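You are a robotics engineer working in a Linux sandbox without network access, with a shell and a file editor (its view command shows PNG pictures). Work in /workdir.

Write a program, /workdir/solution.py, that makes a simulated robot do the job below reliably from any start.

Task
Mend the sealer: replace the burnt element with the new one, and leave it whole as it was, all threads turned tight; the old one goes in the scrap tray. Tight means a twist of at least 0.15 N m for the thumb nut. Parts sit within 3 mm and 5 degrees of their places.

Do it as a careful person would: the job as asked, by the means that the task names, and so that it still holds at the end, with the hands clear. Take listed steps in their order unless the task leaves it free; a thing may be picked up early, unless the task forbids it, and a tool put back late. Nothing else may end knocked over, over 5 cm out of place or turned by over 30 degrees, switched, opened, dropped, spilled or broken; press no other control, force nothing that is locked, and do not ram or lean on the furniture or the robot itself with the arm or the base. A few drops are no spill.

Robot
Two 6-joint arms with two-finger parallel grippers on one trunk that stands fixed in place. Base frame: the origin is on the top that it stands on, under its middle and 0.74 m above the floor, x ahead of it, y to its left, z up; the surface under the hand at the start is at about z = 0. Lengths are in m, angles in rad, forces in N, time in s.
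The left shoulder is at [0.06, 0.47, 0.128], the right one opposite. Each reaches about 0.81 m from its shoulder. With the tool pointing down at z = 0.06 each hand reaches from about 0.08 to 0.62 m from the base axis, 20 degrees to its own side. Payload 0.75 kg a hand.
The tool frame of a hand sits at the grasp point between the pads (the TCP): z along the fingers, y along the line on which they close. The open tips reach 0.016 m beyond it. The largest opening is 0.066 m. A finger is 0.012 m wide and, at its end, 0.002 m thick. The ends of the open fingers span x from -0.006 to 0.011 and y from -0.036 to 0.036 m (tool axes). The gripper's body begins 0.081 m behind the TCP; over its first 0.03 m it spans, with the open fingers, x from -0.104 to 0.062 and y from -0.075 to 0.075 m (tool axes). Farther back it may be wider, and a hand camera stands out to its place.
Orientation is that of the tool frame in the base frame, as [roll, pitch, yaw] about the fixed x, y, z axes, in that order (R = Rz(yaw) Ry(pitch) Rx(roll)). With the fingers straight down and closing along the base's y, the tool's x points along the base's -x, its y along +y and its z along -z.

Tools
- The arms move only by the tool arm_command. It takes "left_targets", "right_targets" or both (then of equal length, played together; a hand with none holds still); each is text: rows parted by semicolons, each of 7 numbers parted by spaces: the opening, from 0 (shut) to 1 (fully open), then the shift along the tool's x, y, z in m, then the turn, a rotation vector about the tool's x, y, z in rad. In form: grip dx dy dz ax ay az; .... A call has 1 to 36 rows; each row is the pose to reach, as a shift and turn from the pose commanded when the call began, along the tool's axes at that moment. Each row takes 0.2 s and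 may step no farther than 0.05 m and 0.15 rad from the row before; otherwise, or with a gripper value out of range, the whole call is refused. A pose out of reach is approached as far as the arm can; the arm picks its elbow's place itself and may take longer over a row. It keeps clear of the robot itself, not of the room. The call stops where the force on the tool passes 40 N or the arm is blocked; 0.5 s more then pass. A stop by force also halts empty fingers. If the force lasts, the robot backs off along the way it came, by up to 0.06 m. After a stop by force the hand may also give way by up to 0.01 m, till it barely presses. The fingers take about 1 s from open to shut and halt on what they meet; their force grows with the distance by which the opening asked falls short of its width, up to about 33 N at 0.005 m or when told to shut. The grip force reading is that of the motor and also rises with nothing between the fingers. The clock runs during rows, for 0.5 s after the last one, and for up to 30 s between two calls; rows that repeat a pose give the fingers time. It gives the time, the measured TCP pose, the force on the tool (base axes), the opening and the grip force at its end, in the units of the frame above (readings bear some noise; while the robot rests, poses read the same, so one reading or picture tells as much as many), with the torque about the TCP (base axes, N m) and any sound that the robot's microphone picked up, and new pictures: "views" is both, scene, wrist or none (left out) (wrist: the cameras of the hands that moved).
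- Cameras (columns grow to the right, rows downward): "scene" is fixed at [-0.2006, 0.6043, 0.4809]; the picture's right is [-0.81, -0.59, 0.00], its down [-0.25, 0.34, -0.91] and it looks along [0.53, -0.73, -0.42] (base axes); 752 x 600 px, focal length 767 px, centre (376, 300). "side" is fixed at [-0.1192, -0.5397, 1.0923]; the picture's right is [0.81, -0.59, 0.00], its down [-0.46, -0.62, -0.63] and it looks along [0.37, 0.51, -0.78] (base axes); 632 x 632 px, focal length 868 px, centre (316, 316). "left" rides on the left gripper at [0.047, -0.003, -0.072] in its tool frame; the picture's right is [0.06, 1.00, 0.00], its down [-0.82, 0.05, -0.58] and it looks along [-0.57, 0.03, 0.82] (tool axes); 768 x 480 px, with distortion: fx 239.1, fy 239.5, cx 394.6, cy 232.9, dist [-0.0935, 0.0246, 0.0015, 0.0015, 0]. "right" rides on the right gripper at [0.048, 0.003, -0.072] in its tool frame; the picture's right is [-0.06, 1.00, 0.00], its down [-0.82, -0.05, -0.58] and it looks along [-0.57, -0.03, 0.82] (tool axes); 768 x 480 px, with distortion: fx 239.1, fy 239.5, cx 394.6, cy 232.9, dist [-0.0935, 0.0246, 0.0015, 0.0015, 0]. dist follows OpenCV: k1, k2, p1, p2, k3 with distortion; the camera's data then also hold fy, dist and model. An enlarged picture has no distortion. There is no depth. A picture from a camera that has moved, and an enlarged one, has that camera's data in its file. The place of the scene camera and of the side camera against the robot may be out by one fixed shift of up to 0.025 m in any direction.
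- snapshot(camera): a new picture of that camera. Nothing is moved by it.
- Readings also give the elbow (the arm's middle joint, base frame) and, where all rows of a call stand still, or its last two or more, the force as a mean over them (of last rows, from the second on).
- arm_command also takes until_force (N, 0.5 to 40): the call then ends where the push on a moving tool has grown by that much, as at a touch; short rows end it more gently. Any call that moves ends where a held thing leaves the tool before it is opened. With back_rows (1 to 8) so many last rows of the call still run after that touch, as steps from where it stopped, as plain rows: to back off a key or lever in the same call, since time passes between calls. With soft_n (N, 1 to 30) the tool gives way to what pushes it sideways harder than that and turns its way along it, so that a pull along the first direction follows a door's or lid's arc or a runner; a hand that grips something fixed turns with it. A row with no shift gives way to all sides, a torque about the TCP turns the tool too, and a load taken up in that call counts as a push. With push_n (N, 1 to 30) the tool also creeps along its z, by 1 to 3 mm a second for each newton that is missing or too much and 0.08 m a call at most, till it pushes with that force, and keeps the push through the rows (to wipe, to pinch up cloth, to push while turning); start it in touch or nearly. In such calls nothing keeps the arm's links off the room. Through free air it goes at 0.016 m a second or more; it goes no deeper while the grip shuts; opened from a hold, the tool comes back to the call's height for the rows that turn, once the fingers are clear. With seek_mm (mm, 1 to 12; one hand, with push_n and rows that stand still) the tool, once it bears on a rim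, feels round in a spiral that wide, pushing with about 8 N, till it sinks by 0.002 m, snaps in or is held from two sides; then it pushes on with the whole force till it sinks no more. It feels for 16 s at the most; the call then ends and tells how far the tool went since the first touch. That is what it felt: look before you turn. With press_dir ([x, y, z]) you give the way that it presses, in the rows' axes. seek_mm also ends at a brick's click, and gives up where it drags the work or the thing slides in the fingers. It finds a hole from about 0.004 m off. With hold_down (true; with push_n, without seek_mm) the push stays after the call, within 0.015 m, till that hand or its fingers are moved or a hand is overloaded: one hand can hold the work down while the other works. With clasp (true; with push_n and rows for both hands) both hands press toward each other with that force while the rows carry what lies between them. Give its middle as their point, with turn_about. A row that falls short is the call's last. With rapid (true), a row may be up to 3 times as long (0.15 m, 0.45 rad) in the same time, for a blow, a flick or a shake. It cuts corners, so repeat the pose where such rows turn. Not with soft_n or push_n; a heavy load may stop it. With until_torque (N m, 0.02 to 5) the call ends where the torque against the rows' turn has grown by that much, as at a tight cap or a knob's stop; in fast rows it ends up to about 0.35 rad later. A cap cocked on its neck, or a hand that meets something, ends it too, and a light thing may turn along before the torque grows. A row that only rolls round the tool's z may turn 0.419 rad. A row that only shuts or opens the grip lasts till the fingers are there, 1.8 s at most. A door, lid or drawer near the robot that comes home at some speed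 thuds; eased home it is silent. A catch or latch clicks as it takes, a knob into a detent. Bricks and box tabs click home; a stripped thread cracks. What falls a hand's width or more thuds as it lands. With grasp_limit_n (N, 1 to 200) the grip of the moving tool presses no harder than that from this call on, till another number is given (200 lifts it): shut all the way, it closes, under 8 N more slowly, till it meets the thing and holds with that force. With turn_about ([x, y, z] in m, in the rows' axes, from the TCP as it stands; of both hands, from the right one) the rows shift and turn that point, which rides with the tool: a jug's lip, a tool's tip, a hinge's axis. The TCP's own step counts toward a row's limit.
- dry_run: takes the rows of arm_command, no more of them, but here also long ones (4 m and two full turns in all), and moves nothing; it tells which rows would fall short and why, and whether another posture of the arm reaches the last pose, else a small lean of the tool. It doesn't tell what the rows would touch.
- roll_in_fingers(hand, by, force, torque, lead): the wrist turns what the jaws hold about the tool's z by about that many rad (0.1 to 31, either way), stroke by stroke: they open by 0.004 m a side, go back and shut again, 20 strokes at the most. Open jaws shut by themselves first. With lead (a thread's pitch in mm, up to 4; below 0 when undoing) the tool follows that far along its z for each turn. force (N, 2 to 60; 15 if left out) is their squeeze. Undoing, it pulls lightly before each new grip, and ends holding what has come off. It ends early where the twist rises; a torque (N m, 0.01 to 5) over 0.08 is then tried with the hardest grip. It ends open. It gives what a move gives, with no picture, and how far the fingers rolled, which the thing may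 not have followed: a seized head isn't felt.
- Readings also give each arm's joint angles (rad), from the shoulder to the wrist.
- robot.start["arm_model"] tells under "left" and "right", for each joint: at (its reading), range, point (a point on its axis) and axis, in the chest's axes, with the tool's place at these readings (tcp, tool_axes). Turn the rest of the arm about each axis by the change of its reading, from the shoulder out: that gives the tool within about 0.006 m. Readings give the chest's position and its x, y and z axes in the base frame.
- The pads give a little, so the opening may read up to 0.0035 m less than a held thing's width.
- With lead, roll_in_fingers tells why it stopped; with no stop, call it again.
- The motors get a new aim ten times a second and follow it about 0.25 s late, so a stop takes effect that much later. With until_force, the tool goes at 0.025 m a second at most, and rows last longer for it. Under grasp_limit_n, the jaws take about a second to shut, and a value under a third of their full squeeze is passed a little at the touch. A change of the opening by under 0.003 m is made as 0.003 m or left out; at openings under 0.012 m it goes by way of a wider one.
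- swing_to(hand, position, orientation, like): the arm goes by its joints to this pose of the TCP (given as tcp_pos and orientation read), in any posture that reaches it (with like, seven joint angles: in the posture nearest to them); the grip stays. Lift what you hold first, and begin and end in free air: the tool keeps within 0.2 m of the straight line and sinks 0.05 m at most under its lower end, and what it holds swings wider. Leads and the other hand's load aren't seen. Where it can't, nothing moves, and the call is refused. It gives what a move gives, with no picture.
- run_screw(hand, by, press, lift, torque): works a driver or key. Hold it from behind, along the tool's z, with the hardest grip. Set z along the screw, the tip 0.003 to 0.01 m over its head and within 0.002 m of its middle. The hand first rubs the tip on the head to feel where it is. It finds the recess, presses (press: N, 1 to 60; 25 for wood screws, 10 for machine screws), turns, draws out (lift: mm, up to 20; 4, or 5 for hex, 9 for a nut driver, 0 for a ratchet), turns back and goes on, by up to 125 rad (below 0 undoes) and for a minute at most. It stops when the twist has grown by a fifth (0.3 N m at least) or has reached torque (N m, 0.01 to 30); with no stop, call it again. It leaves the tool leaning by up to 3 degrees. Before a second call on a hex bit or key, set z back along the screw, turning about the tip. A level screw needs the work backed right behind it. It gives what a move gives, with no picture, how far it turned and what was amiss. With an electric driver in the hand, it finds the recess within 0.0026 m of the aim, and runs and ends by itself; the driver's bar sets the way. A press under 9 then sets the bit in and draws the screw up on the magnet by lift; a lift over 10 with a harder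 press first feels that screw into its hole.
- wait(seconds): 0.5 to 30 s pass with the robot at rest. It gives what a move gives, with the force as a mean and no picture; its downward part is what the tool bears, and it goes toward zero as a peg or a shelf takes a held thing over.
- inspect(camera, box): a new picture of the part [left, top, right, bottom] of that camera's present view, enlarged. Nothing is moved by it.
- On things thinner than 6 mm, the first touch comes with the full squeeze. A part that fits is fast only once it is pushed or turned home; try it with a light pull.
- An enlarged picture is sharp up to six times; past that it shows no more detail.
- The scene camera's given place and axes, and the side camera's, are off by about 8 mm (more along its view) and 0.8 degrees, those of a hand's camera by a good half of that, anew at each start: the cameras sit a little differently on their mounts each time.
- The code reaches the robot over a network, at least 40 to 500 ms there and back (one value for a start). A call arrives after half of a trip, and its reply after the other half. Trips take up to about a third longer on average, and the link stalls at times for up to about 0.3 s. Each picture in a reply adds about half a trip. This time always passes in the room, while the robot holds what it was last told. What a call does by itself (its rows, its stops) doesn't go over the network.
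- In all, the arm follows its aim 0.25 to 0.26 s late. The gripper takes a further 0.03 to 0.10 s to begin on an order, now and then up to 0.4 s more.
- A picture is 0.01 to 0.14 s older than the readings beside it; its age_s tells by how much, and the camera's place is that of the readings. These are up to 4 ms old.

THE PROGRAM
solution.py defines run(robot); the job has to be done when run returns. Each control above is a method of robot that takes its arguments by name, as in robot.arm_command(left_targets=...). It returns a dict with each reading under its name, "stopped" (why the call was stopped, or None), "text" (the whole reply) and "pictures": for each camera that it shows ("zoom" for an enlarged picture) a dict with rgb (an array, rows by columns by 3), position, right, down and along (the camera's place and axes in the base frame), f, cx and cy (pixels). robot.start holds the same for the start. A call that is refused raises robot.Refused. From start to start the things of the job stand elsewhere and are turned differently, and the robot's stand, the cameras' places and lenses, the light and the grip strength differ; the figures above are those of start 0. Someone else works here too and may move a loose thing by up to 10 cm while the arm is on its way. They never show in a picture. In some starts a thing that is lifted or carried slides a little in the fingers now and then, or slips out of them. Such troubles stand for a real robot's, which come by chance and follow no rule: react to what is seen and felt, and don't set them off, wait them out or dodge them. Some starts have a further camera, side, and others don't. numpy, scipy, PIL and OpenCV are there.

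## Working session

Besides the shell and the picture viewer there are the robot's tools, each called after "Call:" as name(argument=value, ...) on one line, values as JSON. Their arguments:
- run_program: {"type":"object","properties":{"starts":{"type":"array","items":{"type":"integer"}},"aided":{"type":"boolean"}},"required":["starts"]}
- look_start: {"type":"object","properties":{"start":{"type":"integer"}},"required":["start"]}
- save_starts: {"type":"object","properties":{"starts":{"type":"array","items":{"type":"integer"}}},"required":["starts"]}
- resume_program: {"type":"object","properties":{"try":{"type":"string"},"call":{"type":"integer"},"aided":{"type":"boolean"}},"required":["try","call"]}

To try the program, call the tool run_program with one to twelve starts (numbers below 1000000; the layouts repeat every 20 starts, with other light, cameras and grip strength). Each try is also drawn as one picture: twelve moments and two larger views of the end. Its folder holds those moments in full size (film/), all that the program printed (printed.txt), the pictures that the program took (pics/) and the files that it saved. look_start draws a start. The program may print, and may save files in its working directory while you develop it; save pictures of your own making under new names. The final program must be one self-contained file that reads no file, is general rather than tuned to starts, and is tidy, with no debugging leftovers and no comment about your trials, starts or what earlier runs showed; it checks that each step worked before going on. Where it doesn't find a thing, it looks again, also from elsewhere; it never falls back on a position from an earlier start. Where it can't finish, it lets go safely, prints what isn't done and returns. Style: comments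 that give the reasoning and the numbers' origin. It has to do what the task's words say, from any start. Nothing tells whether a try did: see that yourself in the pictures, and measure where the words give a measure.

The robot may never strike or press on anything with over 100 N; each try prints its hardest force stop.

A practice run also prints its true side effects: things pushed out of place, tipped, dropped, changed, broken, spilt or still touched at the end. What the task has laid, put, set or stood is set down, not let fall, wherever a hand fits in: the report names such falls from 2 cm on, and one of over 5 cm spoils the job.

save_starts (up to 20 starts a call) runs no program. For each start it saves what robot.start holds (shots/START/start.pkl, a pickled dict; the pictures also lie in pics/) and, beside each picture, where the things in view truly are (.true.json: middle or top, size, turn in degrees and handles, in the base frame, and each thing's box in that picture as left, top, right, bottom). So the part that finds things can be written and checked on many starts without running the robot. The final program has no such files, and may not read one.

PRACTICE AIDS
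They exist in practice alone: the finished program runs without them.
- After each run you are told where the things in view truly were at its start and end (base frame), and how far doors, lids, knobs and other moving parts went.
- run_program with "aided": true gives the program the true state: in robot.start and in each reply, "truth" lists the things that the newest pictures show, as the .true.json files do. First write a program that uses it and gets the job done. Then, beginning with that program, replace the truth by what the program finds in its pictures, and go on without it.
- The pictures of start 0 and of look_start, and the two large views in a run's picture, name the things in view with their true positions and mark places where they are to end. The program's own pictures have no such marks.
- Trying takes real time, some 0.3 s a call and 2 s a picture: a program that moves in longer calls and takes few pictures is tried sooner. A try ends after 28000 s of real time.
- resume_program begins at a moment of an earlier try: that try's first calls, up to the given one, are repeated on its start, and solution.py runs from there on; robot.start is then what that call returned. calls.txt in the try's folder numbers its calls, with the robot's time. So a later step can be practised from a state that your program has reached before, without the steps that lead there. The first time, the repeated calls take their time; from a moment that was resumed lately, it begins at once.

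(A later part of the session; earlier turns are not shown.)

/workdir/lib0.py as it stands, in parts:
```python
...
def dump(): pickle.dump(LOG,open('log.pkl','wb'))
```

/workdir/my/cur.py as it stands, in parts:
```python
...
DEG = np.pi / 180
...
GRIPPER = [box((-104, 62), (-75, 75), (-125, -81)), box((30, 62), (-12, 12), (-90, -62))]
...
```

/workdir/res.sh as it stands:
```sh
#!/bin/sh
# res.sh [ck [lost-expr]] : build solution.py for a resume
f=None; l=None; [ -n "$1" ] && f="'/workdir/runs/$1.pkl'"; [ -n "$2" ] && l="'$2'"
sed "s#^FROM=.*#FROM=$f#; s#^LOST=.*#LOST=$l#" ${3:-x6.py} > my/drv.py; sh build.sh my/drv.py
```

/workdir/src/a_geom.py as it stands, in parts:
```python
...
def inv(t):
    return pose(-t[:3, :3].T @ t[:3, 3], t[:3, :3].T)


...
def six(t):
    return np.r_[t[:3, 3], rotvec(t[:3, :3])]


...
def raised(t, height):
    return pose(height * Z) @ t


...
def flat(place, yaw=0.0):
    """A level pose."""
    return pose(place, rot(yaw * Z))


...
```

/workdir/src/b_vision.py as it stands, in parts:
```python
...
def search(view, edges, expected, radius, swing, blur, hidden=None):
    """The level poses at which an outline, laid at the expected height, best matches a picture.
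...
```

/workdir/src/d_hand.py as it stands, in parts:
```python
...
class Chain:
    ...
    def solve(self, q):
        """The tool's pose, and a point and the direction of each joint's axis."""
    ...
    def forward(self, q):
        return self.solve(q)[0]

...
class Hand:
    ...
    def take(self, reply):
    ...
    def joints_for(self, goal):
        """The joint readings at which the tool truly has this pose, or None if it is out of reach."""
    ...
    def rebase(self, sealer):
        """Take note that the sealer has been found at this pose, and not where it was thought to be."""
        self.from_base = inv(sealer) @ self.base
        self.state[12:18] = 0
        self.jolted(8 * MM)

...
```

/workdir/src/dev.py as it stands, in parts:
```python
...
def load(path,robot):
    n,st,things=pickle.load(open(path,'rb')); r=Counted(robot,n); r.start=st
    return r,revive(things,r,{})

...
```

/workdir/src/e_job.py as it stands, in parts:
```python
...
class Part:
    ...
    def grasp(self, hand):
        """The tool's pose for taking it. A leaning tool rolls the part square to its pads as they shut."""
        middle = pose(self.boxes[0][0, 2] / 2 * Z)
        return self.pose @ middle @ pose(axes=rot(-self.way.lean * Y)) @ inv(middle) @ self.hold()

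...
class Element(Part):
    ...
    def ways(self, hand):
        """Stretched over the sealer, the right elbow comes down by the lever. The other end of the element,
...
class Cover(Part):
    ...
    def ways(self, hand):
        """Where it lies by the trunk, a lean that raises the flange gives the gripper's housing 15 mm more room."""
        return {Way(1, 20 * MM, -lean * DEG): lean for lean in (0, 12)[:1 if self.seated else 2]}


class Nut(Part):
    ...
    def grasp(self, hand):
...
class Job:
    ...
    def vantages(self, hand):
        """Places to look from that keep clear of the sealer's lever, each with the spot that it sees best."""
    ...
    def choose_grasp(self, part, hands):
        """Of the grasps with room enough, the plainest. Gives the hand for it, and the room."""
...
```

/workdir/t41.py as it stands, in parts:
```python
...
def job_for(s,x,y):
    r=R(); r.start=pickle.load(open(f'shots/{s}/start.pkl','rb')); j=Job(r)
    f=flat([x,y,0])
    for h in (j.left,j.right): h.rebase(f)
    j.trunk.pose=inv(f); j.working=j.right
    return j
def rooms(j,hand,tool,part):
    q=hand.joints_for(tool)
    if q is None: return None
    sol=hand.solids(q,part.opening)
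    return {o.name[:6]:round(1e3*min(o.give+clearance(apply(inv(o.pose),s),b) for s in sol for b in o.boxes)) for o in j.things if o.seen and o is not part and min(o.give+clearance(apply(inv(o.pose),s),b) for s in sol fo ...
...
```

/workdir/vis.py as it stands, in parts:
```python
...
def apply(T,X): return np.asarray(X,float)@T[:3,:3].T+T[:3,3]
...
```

View /workdir/runs/080_start557/pics/418_zoom.png

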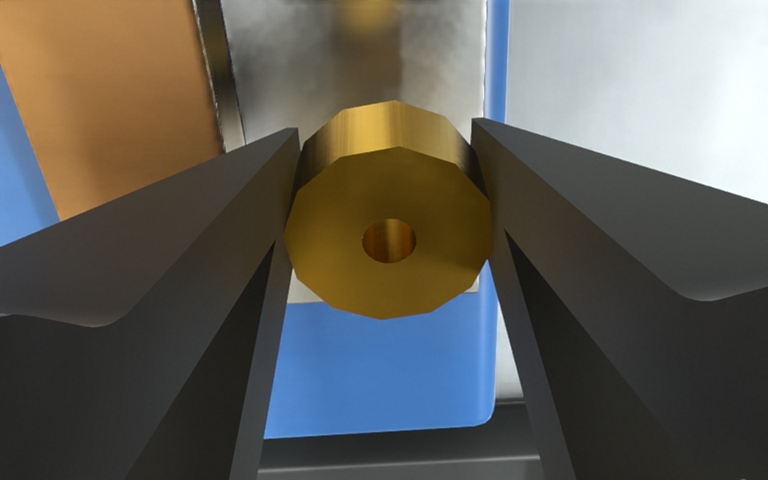

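```bash
cd /workdir && python final.py && python final.py my/cur.py && cat t44.py | head -30 && python t44.py 2>&1 | tail -40; sed -n 108,132p src/a_geom.py; sed -n 182,246p src/b_vision.py
```

```text
undefined set()
unused {'run'}
unused attrs set()
1979 lines; over 120: 0 max 120
undefined set()
unused {'run'}
unused attrs set()
1979 lines; over 120: 0 max 120
import glob,re
rows=set()
for f in sorted(glob.glob('runs/0[3-7]*/notes.txt')):
    L=open(f).read().split('\n'); h=None
    for i,l in enumerate(L):
        if l.startswith('heights'): h=l.split('[')[1][:-1]
        if 'pull: rose' in l:
            m=re.findall(r'\[([^\]]*)\]',l); rose=float(m[0].split()[2]); F=[float(x) for x in m[1].split()]
            nxt=[x for x in L[i+1:i+14] if not x.startswith('  roll') and 'settle' not in x]
            meas=next((x for x in nxt[:3] if 'measure' in x or 'MISS' in x),'')
            z=re.findall(r'\[([^\]]*)\]',meas); 
            cont=any(x.startswith('heights') for x in nxt[:7])
            rows.add((round(float(h),1),rose,F[2],cont,(z[0].split()[2] if z else ''),(z[3].split()[2] if 'held' in meas else '-'),'MISS' in meas,f[5:17]))
for r in sorted(rows,key=lambda r:(r[3],r[1])): print(*r,end=' | ')
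5.5 0.6 -18.8 False 85.6 - False 042_start19/ | 5.7 0.7 -10.0 False 85.7 - False 042_start8/n | 6.9 1.2 -4.3 False 90.3 1.2 False 069_start249 | 6.7 1.6 -6.6 False 90.9 -0.6 False 042_start8/n | 6.1 1.7 -4.5 False 91.6 -1.8 False 042_start19/ | 6.2 1.9 -6.1 False 88.4 -0.2 False 042_start18/ | 6.7 2.2 -5.6 False 89.1 -1.3 False 042_start17/ | 6.9 2.3 -6.2 False 88.7 -1.4 False 069_start17/ | 6.9 2.3 -5.3 False 90.1 0.6 False 069_start17/ | 6.3 2.3 -5.9 False 87.7 0.4 False 069_start249 | 6.3 2.4 -3.8 False 88.9 -0.8 False 074_start634 | 6.6 2.5 -8.0 False 91.2 -0.3 False 042_start19/ | 7.2 2.5 -4.8 False 90.0 -1.3 False 042_start17/ | 7.1 2.6 -3.0 False 91.9 -0.3 False 042_start18/ | 6.9 3.1 -4.6 False 92.3 -0.2 False 042_start7/n | 7.2 3.1 -4.8 False 92.9 -0.5 False 074_start500 | 6.5 3.3 -2.4 False 91.0 0.4 False 042_start7/n | 6.6 3.6 -3.0 False 90.8 1.2 False 042_start8/n | 5.6 4.2 -3.5 False 92.3 -0.0 False 074_start634 | 6.2 5.1 -4.0 False 91.5 0.1 False 041_start7/n | 6.2 5.3 -6.0 False 99.6 -0.7 False 074_start500 | 5.9 5.6 -2.7 False 92.3 1.1 False 041_start7/n | 5.9 6.2 -3.6 False 92.8 1.1 False 041_start0/n | 7.5 7.9 -2.1 False 94.3 0.4 False 041_start0/n | 5.6 0.2 -5.5 True 85.6 - False 042_start8/n | 6.4 0.3 -18.0 True 86.1 - False 042_start18/ | 5.5 0.3 -14.6 True 85.2 - False 042_start18/ | 5.4 0.3 -7.9 True 85.3 - False 069_start249 | 5.6 0.3 -14.9 True 86.0 -0.1 False 041_start0/n | 5.4 0.4 -18.6 True 85.4 - False 042_start18/ | 6.2 0.5 -11.3 True 85.9 - False 069_start17/ | 6.1 0.5 -13.7 True 85.7 - False 042_start17/ | 5.7 0.6 -15.1 True 86.2 - False 042_start17/ | 5.3 0.6 -16.5 True 83.5 -2.4 False 041_start0/n | 6.3 0.6 -16.9 True 86.2 - False 074_start500 | 5.6 0.7 -16.9 True 85.3 - False 074_start634 | 6.0 0.7 -16.1 True 85.9 - False 042_start7/n |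 5.1 0.7 -18.7 True 83.0 -1.1 False 041_start0/n | 5.6 0.8 -9.8 True 85.5 - False 042_start7/n | 5.6 0.8 -13.9 True 85.9 - False 069_start17/ | 5.9 0.8 -15.8 True 85.9 - False 069_start249 | 5.2 0.9 -19.6 True 83.9 -1.4 False 041_start7/n | 5.4 1.0 -8.9 True 83.9 -2.1 False 041_start7/n | 5.5 1.0 -16.4 True 85.3 - False 074_start500 | 5.2 1.0 -12.2 True 83.0 -0.3 False 041_start7/n |     return np.array(list(itertools.product(*low_and_high.T)))


def outside(points, low_and_high):
    """About how far points lie outside a box."""
    return np.maximum(low_and_high[0] - points, points - low_and_high[1]).max(-1)


def clearance(solid, low_and_high):
    """About how far a convex solid, given by its corners, keeps from the edges of a box, up to 2 cm.
    It is less than nothing if the solid cuts an edge, or has a corner in the box."""
    if np.maximum(low_and_high[0] - solid.max(0), solid.min(0) - low_and_high[1]).max() > 0.02:
        return 0.02
    edges = np.concatenate([np.linspace(a, b, 2 + int(np.linalg.norm(b - a) / 0.008))
                            for a, b in itertools.combinations(corners_of(low_and_high), 2) if (a != b).sum() == 1])
    planes, depth = ConvexHull(solid).equations, outside(solid, low_and_high).min()
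    return min((edges @ planes[:, :3].T + planes[:, 3]).max(1).min(), depth if depth < 0 else 0.02)


def downward(place, yaw=0.0, lean=0.0):
    """Tool pose with the fingers down. At yaw 0 they close along y and the camera looks toward +x;
    lean swings the fingertips away from the camera's side, about the line on which they close."""
    return pose(place, rot(yaw * Z) @ np.diag([-1.0, 1.0, -1.0]) @ rot(-lean * Y))


class Fit:
    """The pose of a shape that lays its edges on those in the pictures.

    shape(eye) gives the edges to be seen from a point in the shape's frame. The pose starts at
    `start` and is drawn toward `expected` as the covariance `spread` (shift and turn along the
    shape's own axes) says. The search narrows from `reach` pixels of a plain picture to two.
    Of the `visible` edge points, `count` lie on an edge in the end; `share` is their part."""

    def __init__(self, views, shape, expected, spread, reach=8, start=None):
        self.expected, self.prior = expected, spread
        self.pose = expected if start is None else start
        stiffness = np.linalg.inv(spread)
        reaches = [reach]
        while reaches[-1] > 1.5:
            reaches.append(reaches[-1] * 0.65)
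        for reach in reaches + reaches[-1:]:
            sightings = [self.sight(view, shape, reach) for view in views]
            for tolerance in (1.2, 0.8, 0.5, 0.35):
                slope, error, limit = self.errors(sightings, tolerance)
                # Errors along one edge go together, so a point counts as if good to 1.5 pixels only.
                weight = np.maximum(0, 1 - (error / limit) ** 2) ** 2 / (1.5 + 0.2 * reach) ** 2
                information = slope.T @ (slope * weight[:, None]) + stiffness
                pull = slope.T @ (weight * error) + stiffness @ six(inv(self.pose) @ expected)
                self.pose = self.pose @ small(np.linalg.solve(information, pull))
        self.spread = np.linalg.inv(information)
        self.count = int((abs(error) < limit).sum())
        self.visible = sum(s[-1] for s in sightings)
        self.share = self.count / max(1, self.visible)
        self.merit = self.count * self.share
        self.dev = sightings, error, limit, getattr(self, 'seen', {})  # DEV

    def sight(self, view, shape, reach):
        zoom = max(1.0, view.focal[0] / 239) if view.close else 1.0
        edges = shape(apply(inv(self.pose), view.camera[:3, 3]))
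        if len(edges.points) == 0:
            return view, edges.points, np.zeros((0, 2)), np.zeros((0, 2)), 1, zoom, 0
        reach = int(np.ceil(max(2, reach * zoom)))
        found, normal, in_sight, stepped = find_edges(view, edges, inv(view.camera) @ self.pose, reach)
        self.seen = getattr(self, 'seen', {}); self.seen[id(view)] = (edges, in_sight, stepped)  # DEV
        return view, edges.points[stepped], found[stepped], normal[stepped], reach, zoom, in_sight.sum()

    def errors(self, sightings, tolerance):
        slopes, errors, limits = [], [], []
        for view, points, found, normal, reach, zoom, _ in sightings:
            to_camera = inv(view.camera) @ self.pose
            placed = apply(to_camera, points)
            pixels = view.project(placed)
            shift = np.stack([((view.project(placed + 1e-6 * axis) - pixels) * normal).sum(1) / 1e-6
                              for axis in to_camera[:3, :3].T], 1)
            slopes.append(np.c_[shift, np.cross(points, shift)])
            errors.append(((found - pixels) * normal).sum(1))
            limits.append(np.full(len(points), max(1.2 * np.sqrt(zoom), reach * tolerance)))
        return np.concatenate(slopes), np.concatenate(errors), np.concatenate(limits)


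def best_of(fits):
    return max(fits, key=lambda fit: fit.merit)


def spread_of(shift, turn):
    """A covariance from standard deviations; each is one number or three."""
    return np.diag(np.r_[np.broadcast_to(shift, 3), np.broadcast_to(turn, 3)] ** 2)
```

```bash
cd /workdir && cat > t45.py <<'E'
from t41 import *
np.set_printoptions(precision=2,suppress=True,linewidth=170)
j=job_for(529,.247,-.065); h=j.right
print('range',h.chain.range.T); print('points',h.chain.points, h.chain.zero)
n=j.nuts[0]; n.seated=False; n.pose=flat([-.091,-.237,.018]); n.level=.018
for k in range(7):
    hand,room=j.choose_grasp(n,[j.right,j.left]); g=n.grasp(hand)
    print(hand.side,n.way,round(room*1e3,1),[h.joints_for(raised(g,z)) for z in (0,.045,.12)], rooms(j,h,raised(g,.12),n))
    n.tried.append(n.way)
for s,g in j.vantages(h): print(s,h.joints_for(g),rooms(j,h,g,n))
E
python t45.py; awk 'NR>=440 && NR<=484 {printf "%s:%s:%s ", $1, $2, substr($4,1,4)}' runs/073_start529/calls.txt | sed 's/:arm_//g'
```

```text
range [[-3.05 -1.82  0.03 -3.05 -1.83 -3.05]
 [ 3.05  1.22  3.11  3.05  2.2   3.05]]
points [[ 0.06 -0.47  0.08]
 [ 0.06 -0.47  0.13]
 [ 0.11 -0.41  0.42]
 [ 0.24 -0.26  0.45]
 [ 0.3  -0.19  0.46]
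 [ 0.3  -0.19  0.36]] [0.86 0.05 1.4  0.   1.71 0.86]
right Way(end=-2, offset=0.0, lean=0.5235987755982988) 15.0 [array([ 1.59, -0.34,  2.82, -0.84,  0.71,  1.99]), array([ 1.59, -0.53,  2.73, -0.66,  0.92,  1.73]), array([ 1.59, -0.7 ,  2.54, -0.54,  1.21,  1.5 ])] {'lever': 8}
right Way(end=3, offset=0.0, lean=-0.6108652381980153) 15.0 [array([ 1.68, -0.08,  2.64, -0.71,  0.97, -0.68]), array([ 1.68, -0.25,  2.58, -0.63,  1.14, -0.84]), array([ 1.68, -0.44,  2.43, -0.57,  1.42, -1.04])] {}
right Way(end=4, offset=0.0, lean=-0.6108652381980153) 15.0 [array([ 1.73, -0.28,  2.84, -0.96,  0.77, -0.9 ]), array([ 1.73, -0.5 ,  2.77, -0.77,  0.96, -1.19]), array([ 1.73, -0.69,  2.59, -0.65,  1.25, -1.47])] {}
right Way(end=4, offset=0.0, lean=0.0) 4.7 [array([ 1.05, -0.26,  2.61, -0.  ,  0.78, -2.35]), array([ 1.05, -0.39,  2.53, -0.  ,  1.  , -2.35]), array([ 1.05, -0.52,  2.35, -0.  ,  1.31, -2.35])] {'lever': -5}
right Way(end=5, offset=0.0, lean=-0.6108652381980153) 15.0 [array([ 1.45, -0.55,  3.01, -1.14,  0.4 , -1.47]), array([ 1.45, -0.81,  2.91, -0.63,  0.64, -2.04]), array([ 1.45, -0.97,  2.69, -0.44,  0.96, -2.31])] {}
right Way(end=6, offset=0.0, lean=-0.6108652381980153) 15.0 [array([ 0.67, -0.55,  3.01,  1.14,  0.39,  1.48]), array([ 0.67, -0.81,  2.91,  0.62,  0.63,  2.06]), array([ 0.67, -0.97,  2.69,  0.43,  0.96,  2.33])] {'lever': 7}
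right Way(end=-2, offset=0.0, lean=0.5235987755982988) 15.0 [array([ 1.59, -0.34,  2.82, -0.84,  0.71,  1.99]), array([ 1.59, -0.53,  2.73, -0.66,  0.92,  1.73]), array([ 1.59, -0.7 ,  2.54, -0.54,  1.21,  1.5 ])] {'lever': 8}
(-0.01, -0.04) [1.14 0.15 1.53 0.   1.47 1.14] {}
(-0.13, -0.04) [1.4  0.05 1.69 0.   1.4  1.4 ] {}
(-0.15, -0.1) [ 1.48 -0.14  1.99 -0.    1.29 -0.09] {}
(0.14, -0.04) [ 1.26  0.13  1.76 -0.55  1.14  1.47] {}
(0.15, -0.1) [0.99 0.46 1.18 0.   1.5  2.03] {}
(0.15, 0.07999999999999999) [ 1.11  0.17  1.66 -0.13  0.99  0.37] {}
(-0.16, -0.22) [ 1.48 -0.55  2.34 -0.    1.35 -0.09] {}
(-0.13, 0.12) [1.47 0.46 1.09 0.   1.59 1.47] {}
440:751.0 441:751.2:snap 442:752.9 443:753.0:snap 444:755.1 445:756.7:wait 446:759.1 447:763.0 448:763.9:swin 449:764.0:snap 450:764.5:snap 451:772.8 452:772.9:snap 453:774.6 454:774.7:snap 455:776.8 456:778.5 457:779.7 458:781.4:wait 459:784.0 460:791.1 461:791.9:swin 462:792.1:snap 463:792.6:snap 464:801.3 465:802.9:wait 466:805.3 467:812.8 468:813.7:swin 469:813.8:snap 470:814.3:snap 471:823.5 472:824.3 473:825.9:wait 474:828.4 475:836.7 476:837.6 477:838.4:swin 478:838.5:snap 479:839.1:snap 480:844.4 481:846.0:wait 482:849.9 483:851.5:wait 484:852.7 
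```

```bash
cd /workdir && cat > x15.py <<'E'

import pickle
def run(robot):
    now=robot.start
    class R:
        Refused=robot.Refused; start=pickle.load(open('/workdir/shots/529/start.pkl','rb'))
        def __getattr__(s,k): return getattr(robot,k)
    j=Job(R()); f=flat([.247,-.065,0])
    for h in (j.left,j.right): h.rebase(f); h.take(now); h.commanded=h.read
    j.trunk.pose=inv(f); j.working=h=j.right
    n=j.nuts[0]; n.seated=False; n.level=.018; out=[]; shown_=0
    for x,y in ((-.091,-.237),(-.13,-.24),(-.17,-.24),(-.22,-.21),(-.11,-.19),(-.25,-.15)):
        n.pose=flat([x,y,.018]); line=''
        for way in n.ways(h):
            n.way=way; g=n.grasp(h); qs=[h.joints_for(raised(g,z)) for z in (.12,.045,0)]
            if any(q is None for q in qs): line+='-'; continue
            route=[h.q+(qs[0]-h.q)*u for u in np.linspace(.05,1,20)]+[qs[0]+(qs[1]-qs[0])*u for u in (.33,.66,1)]+[qs[1]+(qs[2]-qs[1])*u for u in (.5,1)]
            rows=[six(inv(h.commanded)@h.chain.forward(q)) for q in route]
            try: d=robot.dry_run(right_targets='; '.join(' '.join('%.5f'%v for v in (.6,*r)) for r in rows))
            except robot.Refused as e: line+='R'; print(str(e)[:200]) if shown_<3 else 0; shown_+=1; continue
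            out.append((x,y,tuple(way),route,d['text']))
            line+='x' if 'short' in d['text'] and 'no row' not in d['text'].lower() else '.'
        print(x,y,line)
    pickle.dump(out,open('dry.pkl','wb'))
    print({k:v for k,v in d.items() if k not in ('text','pictures')})
E
cat build.sh; ./res.sh "" "" x15.py; grep -h CLOSE runs/069*/notes.txt runs/074*/notes.txt | cut -c1-90 | sort | uniq | head -30
```

```text
#!/bin/sh
cat src/a_geom.py src/dev.py src/b_vision.py src/c_shapes.py src/d_hand.py src/e_job.py "$@" > solution.py
  CLOSE [7.1] solid 0 row 0 of 1 [-34.3 -70.3 88.0][-0.3 -0.7]
  CLOSE [7.4] solid 0 row 0 of 1 [-34.4 -70.1 88.2][0.1 0.3]
  CLOSE [7.6] solid 0 row 0 of 1 [-33.8 -70.6 89.2][-0.4 -1.4]
  CLOSE [7.6] solid 0 row 0 of 1 [-34.7 -69.0 87.4][-0.0 -0.2]
  CLOSE [7.8] solid 0 row 0 of 1 [-34.3 -70.8 88.3][0.3 0.2]
  CLOSE [8.1] solid 0 row 0 of 1 [-34.0 -69.7 87.9][0.4 0.7]
  CLOSE [8.2] solid 0 row 0 of 1 [-33.7 -70.6 89.9][-1.0 -2.1]
  CLOSE [8.9] solid 0 row 0 of 1 [-34.3 -69.9 88.8][0.3 -1.1]
  CLOSE [8.9] solid 0 row 0 of 1 [-34.7 -70.4 88.3][0.4 -0.9]
  CLOSE [9.0] solid 7 row 0 of 1 [93.4 -41.3 32.3][-0.2 -0.1]
  CLOSE [9.1] solid 0 row 0 of 1 [-34.1 -69.4 88.6][0.1 -1.7]
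  CLOSE [9.4] solid 0 row 0 of 1 [-33.8 -69.0 87.5][-2.2 -1.8]
  CLOSE [9.6] solid 0 row 0 of 1 [-34.5 -71.0 88.0][-0.4 -1.0]
  CLOSE [9.7] solid 0 row 0 of 1 [-34.5 -69.7 88.2][0.0 -1.6]
  CLOSE [9.9] solid 7 row 0 of 6 [93.3 -41.0 34.3][-0.2 0.2]
  CLOSE [9.9] solid 7 row 5 of 6 [93.8 -40.7 33.6][0.0 0.2]
```

Call:
resume_program(try="073_start529", call=450)

```text
start 529: the program ran to its end; ended at 793 s after 207 calls; force stops 0; side effects: none; picture: runs/081_start529/film.png
truly, at the start (base frame, m): new element middle [0.372, -0.149, 0.021], turned -84.0 degrees; element cover middle [0.228, -0.065, 0.067], turned -90.0 degrees; thumb nut middle [0.213, 0.005, 0.07], turned -90.0 degrees; thumb nut middle [0.213, -0.135, 0.07], turned -90.0 degrees; burnt element middle [0.247, -0.065, 0.069], turned -90.0 degrees; scrap top [0.277, 0.175, 0.004], turned -90.0 degrees; spare sealer arm middle [0.247, -0.35, 0.25], turned to 125.0 degrees (shut 0.0, open 125.0); spare sealer middle [0.241, -0.09, 0.056], turned -90.0 degrees; leaflet middle [0.531, -0.06, 0.133], turned -94.0 degrees; scrap tray middle [0.277, 0.175, 0.013], turned -90.0 degrees; element rest middle [0.372, -0.149, 0.008], turned -84.0 degrees; refill bottle middle [0.362, 0.465, 0.07], turned -121.0 degrees; bottle cap middle [0.187, 0.405, 0.011], turned 90.0 degrees; refill bottle middle [0.277, 0.465, 0.07], turned -168.0 degrees
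truly, at the end (base frame, m): new element middle [0.245, -0.065, 0.069], turned -89.0 degrees; element cover middle [0.228, -0.064, 0.067], turned -90.0 degrees; thumb nut middle [0.211, 0.005, 0.07], turned -141.0 degrees; thumb nut middle [0.156, -0.302, 0.009], turned -24.0 degrees; burnt element middle [0.274, 0.171, 0.009], turned 1.0 degrees; scrap top [0.277, 0.168, 0.004], turned -89.0 degrees; spare sealer middle [0.24, -0.09, 0.056], turned -89.0 degrees; element rest middle [0.372, -0.149, 0.008], turned -84.0 degrees; spare sealer arm middle [0.248, -0.35, 0.25], turned to 125.0 degrees (shut 0.0, open 125.0); bottle cap middle [0.187, 0.405, 0.011], turned 90.0 degrees; scrap tray middle [0.277, 0.168, 0.013], turned -89.0 degrees; refill bottle middle [0.277, 0.465, 0.07], turned -168.0 degrees; bottle cap middle [0.187, 0.465, 0.011], turned 90.0 degrees; leaflet middle [0.531, -0.06, 0.133], turned -94.0 degrees; bottle cap middle [0.187, 0.525, 0.011], turned 90.0 degrees; refill bottle middle [0.362, 0.465, 0.07], turned -121.0 degrees
truly, parts that move: spare sealer arm turns from 0 (shut) to 125 (open) degrees: 125 at the start, 125 to 125 on the way, 125 at the end
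-0.091 -0.237 x..x.......x..x..x..x..x...xxxxxxx..
-0.13 -0.24 x..x....x..x..x..x..x..xx..xxxxxxx--
-0.17 -0.24 x..xx.xxx.xx..x..x..x.xxxxxxxxxxxxx-
-0.22 -0.21 x.-x..x.......x..x..x..x...xxxxxxxxx
-0.11 -0.19 x..........................xxxxxxx--
-0.25 -0.15 ---........................xxxxxxxxx
{'stopped': None, 'right hand would fall short': 'row 15, 16, 17, 18, 19, 20, 21, 22, 23, 24, 25 (row 15: joint 6 at its end (1 is at the shoulder); short by 0.004 m and 1.518 rad; another posture of the arm reaches the last pose)'}
```

```bash
cd /workdir && cat > t46.py <<'E'
from t41 import *
import re,collections
D=pickle.load(open('runs/081_start529/dry.pkl','rb'))
print(D[1][4][:400]); print('---')
for x,y,way,route,t in D:
    m=re.search(r'would fall short: (.*)',t)
    if m and (y<-.2 and x>-.14 or x==-.17 and way[0]<3):
        s=m.group(1); r=re.search(r'\(row (\d+): (.*?);',s)
        print(x,y,way[0],round(way[2]/DEG),'rows',s.split('(')[0].count(',')+1,'first',r.group(1),r.group(2)[:60],re.search(r'short by (.*?rad)',s).group(1),np.round(route[int(r.group(1))-1],1))
E
python t46.py | cut -c1-190
```

```text
every row is in reach
---
-0.091 -0.237 -5 -35 rows 1 first 25 the arm would meet the robot's body 0.022 m and 0.017 rad [ 0.4 -0.3  2.8  1.   0.8  0.9]
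-0.091 -0.237 -4 -35 rows 1 first 25 the arm would meet the robot's body 0.015 m and 0.0 rad [ 0.4 -0.1  2.6  0.7  1.   0.7]
-0.091 -0.237 -2 30 rows 1 first 25 the arm would meet the robot's body 0.007 m and 0.0 rad [ 1.6 -0.3  2.8 -0.8  0.7  2. ]
-0.091 -0.237 -1 30 rows 1 first 25 the arm would meet the robot's body 0.02 m and 0.017 rad [ 1.3 -0.5  2.9 -0.8  0.4  1.2]
-0.091 -0.237 0 30 rows 2 first 24 the arm would meet the robot's body 0.004 m and 0.0 rad [ 0.8 -0.7  2.9  0.6  0.5 -1. ]
-0.091 -0.237 1 30 rows 1 first 25 the arm would meet the robot's body 0.005 m and 0.0 rad [ 0.5 -0.3  2.8  0.8  0.7 -2. ]
-0.091 -0.237 2 30 rows 1 first 25 the arm would meet the robot's body 0.007 m and 0.0 rad [ 0.5 -0.2  2.6  0.7  0.9 -2.3]
-0.091 -0.237 4 -35 rows 7 first 19 joint 6 at its end (1 is at the shoulder) 0.002 m and 1.257 rad [ 1.7 -0.7  2.5 -0.6  1.3 -1.3]
-0.091 -0.237 4 0 rows 7 first 19 joint 6 at its end (1 is at the shoulder) 0.003 m and 1.012 rad [ 1.1 -0.5  2.3  0.   1.3 -2.2]
-0.091 -0.237 4 30 rows 7 first 19 joint 6 at its end (1 is at the shoulder) 0.002 m and 0.873 rad [ 0.8 -0.2  2.1  0.2  1.6 -2.5]
-0.091 -0.237 5 -35 rows 9 first 17 joint 6 at its end (1 is at the shoulder) 0.001 m and 0.873 rad [ 1.4 -0.8  2.5 -0.4  1.  -1.8]
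-0.091 -0.237 5 0 rows 9 first 17 joint 6 at its end (1 is at the shoulder) 0.002 m and 0.925 rad [ 1.1 -0.4  2.2  0.   1.3 -2.3]
-0.091 -0.237 5 30 rows 9 first 17 joint 6 at its end (1 is at the shoulder) 0.002 m and 0.96 rad [ 1.  -0.1  2.   0.1  1.6 -2.4]
-0.091 -0.237 6 -35 rows 4 first 22 the arm would meet the robot's body 0.008 m and 0.0 rad [ 0.7 -0.9  2.8  0.6  0.7  2.2]
-0.13 -0.24 -5 -35 rows 3 first 23 the arm would meet the robot's body 0.005 m and 0.0 rad [ 0.5 -0.7  2.9  0.7  1.   1.4]
-0.13 -0.24 -4 -35 rows 3 first 23 the arm would meet the robot's body 0.004 m and 0.0 rad [ 0.5 -0.4  2.7  0.7  1.1  0.9]
-0.13 -0.24 -3 30 rows 1 first 25 the arm would meet the robot's body 0.012 m and 0.0 rad [ 1.8 -0.1  2.6 -0.6  1.   2.4]
-0.13 -0.24 -2 30 rows 2 first 24 the arm would meet the robot's body 0.017 m and 0.0 rad [ 1.9 -0.4  2.8 -0.7  0.9  2.1]
-0.13 -0.24 -1 30 rows 2 first 24 the arm would meet the robot's body 0.014 m and 0.017 rad [ 1.7 -0.7  2.9 -0.7  0.7  1.4]
-0.13 -0.24 0 30 rows 2 first 24 the arm would meet the robot's body 0.01 m and 0.0 rad [ 1.1 -0.8  3.   0.2  0.5 -0.3]
-0.13 -0.24 1 30 rows 2 first 24 the arm would meet the robot's body 0.018 m and 0.017 rad [ 0.7 -0.6  2.9  0.7  0.8 -1.7]
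-0.13 -0.24 2 30 rows 2 first 24 the arm would meet the robot's body 0.017 m and 0.0 rad [ 0.6 -0.4  2.7  0.6  1.  -2.2]
-0.13 -0.24 3 -35 rows 1 first 25 the arm would meet the robot's body 0.02 m and 0.0 rad [ 1.9 -0.1  2.6 -0.6  1.  -0.6]
-0.13 -0.24 4 -35 rows 7 first 19 joint 6 at its end (1 is at the shoulder) 0.003 m and 1.501 rad [ 2.  -0.6  2.5 -0.6  1.4 -1.1]
-0.13 -0.24 4 0 rows 7 first 19 joint 6 at its end (1 is at the shoulder) 0.003 m and 1.187 rad [ 1.2 -0.6  2.4  0.   1.3 -2. ]
-0.13 -0.24 4 30 rows 7 first 19 joint 6 at its end (1 is at the shoulder) 0.003 m and 0.977 rad [ 0.9 -0.3  2.2  0.3  1.6 -2.4]
-0.13 -0.24 5 -35 rows 9 first 17 joint 6 at its end (1 is at the shoulder) 0.002 m and 1.169 rad [ 1.8 -0.8  2.5 -0.5  1.2 -1.4]
-0.13 -0.24 5 0 rows 9 first 17 joint 6 at its end (1 is at the shoulder) 0.003 m and 1.065 rad [ 1.2 -0.5  2.3  0.   1.4 -2.1]
-0.13 -0.24 5 30 rows 9 first 17 joint 6 at its end (1 is at the shoulder) 0.004 m and 1.065 rad [ 1.1 -0.2  2.1  0.1  1.6 -2.3]
-0.13 -0.24 6 -35 rows 5 first 21 the arm would meet the robot's body 0.013 m and 0.0 rad [ 1.1 -1.1  2.8  0.2  0.8  2.8]
-0.17 -0.24 -5 -35 rows 4 first 22 the arm would meet the robot's body 0.018 m and 0.0 rad [ 0.8 -1.   2.9  0.6  1.   1.8]
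-0.17 -0.24 -4 -35 rows 3 first 23 the arm would meet the robot's body 0.016 m and 0.0 rad [ 0.7 -0.5  2.8  0.7  1.1  1. ]
-0.17 -0.24 -4 0 rows 2 first 24 the arm would meet the robot's body 0.007 m and 0.0 rad [ 1.5 -0.4  2.7  0.   0.9  2.3]
-0.17 -0.24 -3 -35 rows 2 first 24 the arm would meet the robot's body 0.018 m and 0.0 rad [ 0.8 -0.2  2.6  0.6  1.1  0.7]
-0.17 -0.24 -3 0 rows 1 first 25 the arm would meet the robot's body 0.012 m and 0.0 rad [ 1.5 -0.4  2.7  0.   0.8  1.7]
-0.17 -0.24 -3 30 rows 1 first 25 the arm would meet the robot's body 0.007 m and 0.0 rad [ 2.  -0.1  2.6 -0.5  1.   2.6]
-0.17 -0.24 -2 0 rows 2 first 24 the arm would meet the robot's body 0.006 m and 0.0 rad [ 1.5 -0.4  2.7  0.   0.9  1.2]
-0.17 -0.24 -2 30 rows 3 first 23 the arm would meet the robot's body 0.008 m and 0.0 rad [ 2.1 -0.4  2.7 -0.6  1.1  2.1]
-0.17 -0.24 -1 30 rows 2 first 24 the arm would meet the robot's body 0.021 m and 0.017 rad [ 2.1 -0.6  2.9 -0.7  0.9  1.8]
-0.17 -0.24 0 30 rows 2 first 24 the arm would meet the robot's body 0.011 m and 0.0 rad [ 1.7 -0.9  3.  -0.4  0.6  0.7]
-0.17 -0.24 1 30 rows 2 first 24 the arm would meet the robot's body 0.021 m and 0.017 rad [ 1.  -0.8  2.9  0.6  0.7 -1.3]
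-0.17 -0.24 2 0 rows 2 first 24 the arm would meet the robot's body 0.007 m and 0.0 rad [ 1.5 -0.4  2.7 -0.   0.9 -0.9]
-0.17 -0.24 2 30 rows 3 first 23 the arm would meet the robot's body 0.008 m and 0.0 rad [ 0.8 -0.6  2.8  0.6  1.  -1.9]
```

```bash
cd /workdir && cat > t47.py <<'E'
from t41 import *
import re
D=pickle.load(open('runs/081_start529/dry.pkl','rb'))
j=job_for(529,.247,-.065); h=j.right
rows=[]
for x,y,way,route,t in D:
    m=re.search(r'would fall short: row ([\d, ]*)\((.*)',t)
    if m and 'joint 6' in m.group(2): continue
    if m and 'body' not in m.group(2): print(m.group(2)[:90]); continue
    bad={int(v) for v in re.findall(r'\d+',m.group(1))} if m else set()
    for i in range(19,25):
        if bad and i+1>min(bad): continue
        rows.append((route[i],i+1 in bad))
print(len(rows),sum(b for _,b in rows))
def seg(tool,a,b,box_): return outside_e(apply(inv(tool),np.linspace(a,b,25)),box_).min()
def outside_e(p,b): return np.linalg.norm(np.maximum(0,np.maximum(b[0]-p,p-b[1])),axis=1)
F=[]
for q,b in rows:
    tool,P,A=h.chain.solve(q)
    F.append([seg(tool,P[0]*[1,1,0],P[1],GRIPPER[0]),seg(tool,P[1],P[2],GRIPPER[0]),seg(tool,P[0]*[1,1,0],P[1],GRIPPER[1]),q[2],np.linalg.norm(tool[:3,3]-P[1]),np.linalg.norm(P[4]-P[1]),np.linalg.norm(P[5]-P[1]),np.linalg.norm(apply(tool,[0,0,-.1])-P[1]),np.linalg.norm((apply(tool,[0,0,-.1])-P[1])[:2]),np.linalg.norm(apply(tool,[0,0,-.13])-P[1]),b])
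F=np.array(F); B=F[:,-1]>0
for k,name in enumerate('house-base house-upper cam-base elbow tcp wrist flange body bodyxy body130'.split()):
    v=F[:,k]*(-1 if name=='elbow' else 1); th=v[B].max()
    print(name,'bad max %.3f'%th,'good below it',(v[~B]<=th).sum(),'bad pct',np.round(np.percentile(v[B],[5,50,90]),3),'good min %.3f'%v[~B].min())
pickle.dump(rows,open('my/self.pkl','wb'))
print(h.chain.solve(h.chain.zero)[1], h.chain.tool[:3,3])
E
python t47.py
```

```text
935 43
house-base bad max 0.112 good below it 280 bad pct [0.027 0.065 0.098] good min 0.011
house-upper bad max 0.111 good below it 341 bad pct [0.027 0.071 0.096] good min 0.009
cam-base bad max 0.196 good below it 526 bad pct [0.076 0.147 0.175] good min 0.064
elbow bad max -2.570 good below it 233 bad pct [-2.943 -2.793 -2.642] good min -2.906
tcp bad max 0.242 good below it 693 bad pct [0.174 0.197 0.223] good min 0.160
wrist bad max 0.227 good below it 233 bad pct [0.119 0.163 0.206] good min 0.130
flange bad max 0.190 good below it 220 bad pct [0.123 0.159 0.184] good min 0.118
body bad max 0.189 good below it 208 bad pct [0.121 0.158 0.183] good min 0.117
bodyxy bad max 0.187 good below it 261 bad pct [0.117 0.157 0.182] good min 0.108
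body130 bad max 0.196 good below it 207 bad pct [0.114 0.153 0.186] good min 0.112
[[ 0.06   -0.47    0.08  ]
 [ 0.06   -0.47    0.128 ]
 [ 0.1079 -0.4139  0.4249]
 [ 0.2367 -0.263   0.4498]
 [ 0.3011 -0.1875  0.4623]
 [ 0.3002 -0.1881  0.3576]] [ 0.2994 -0.1887  0.2626]
```

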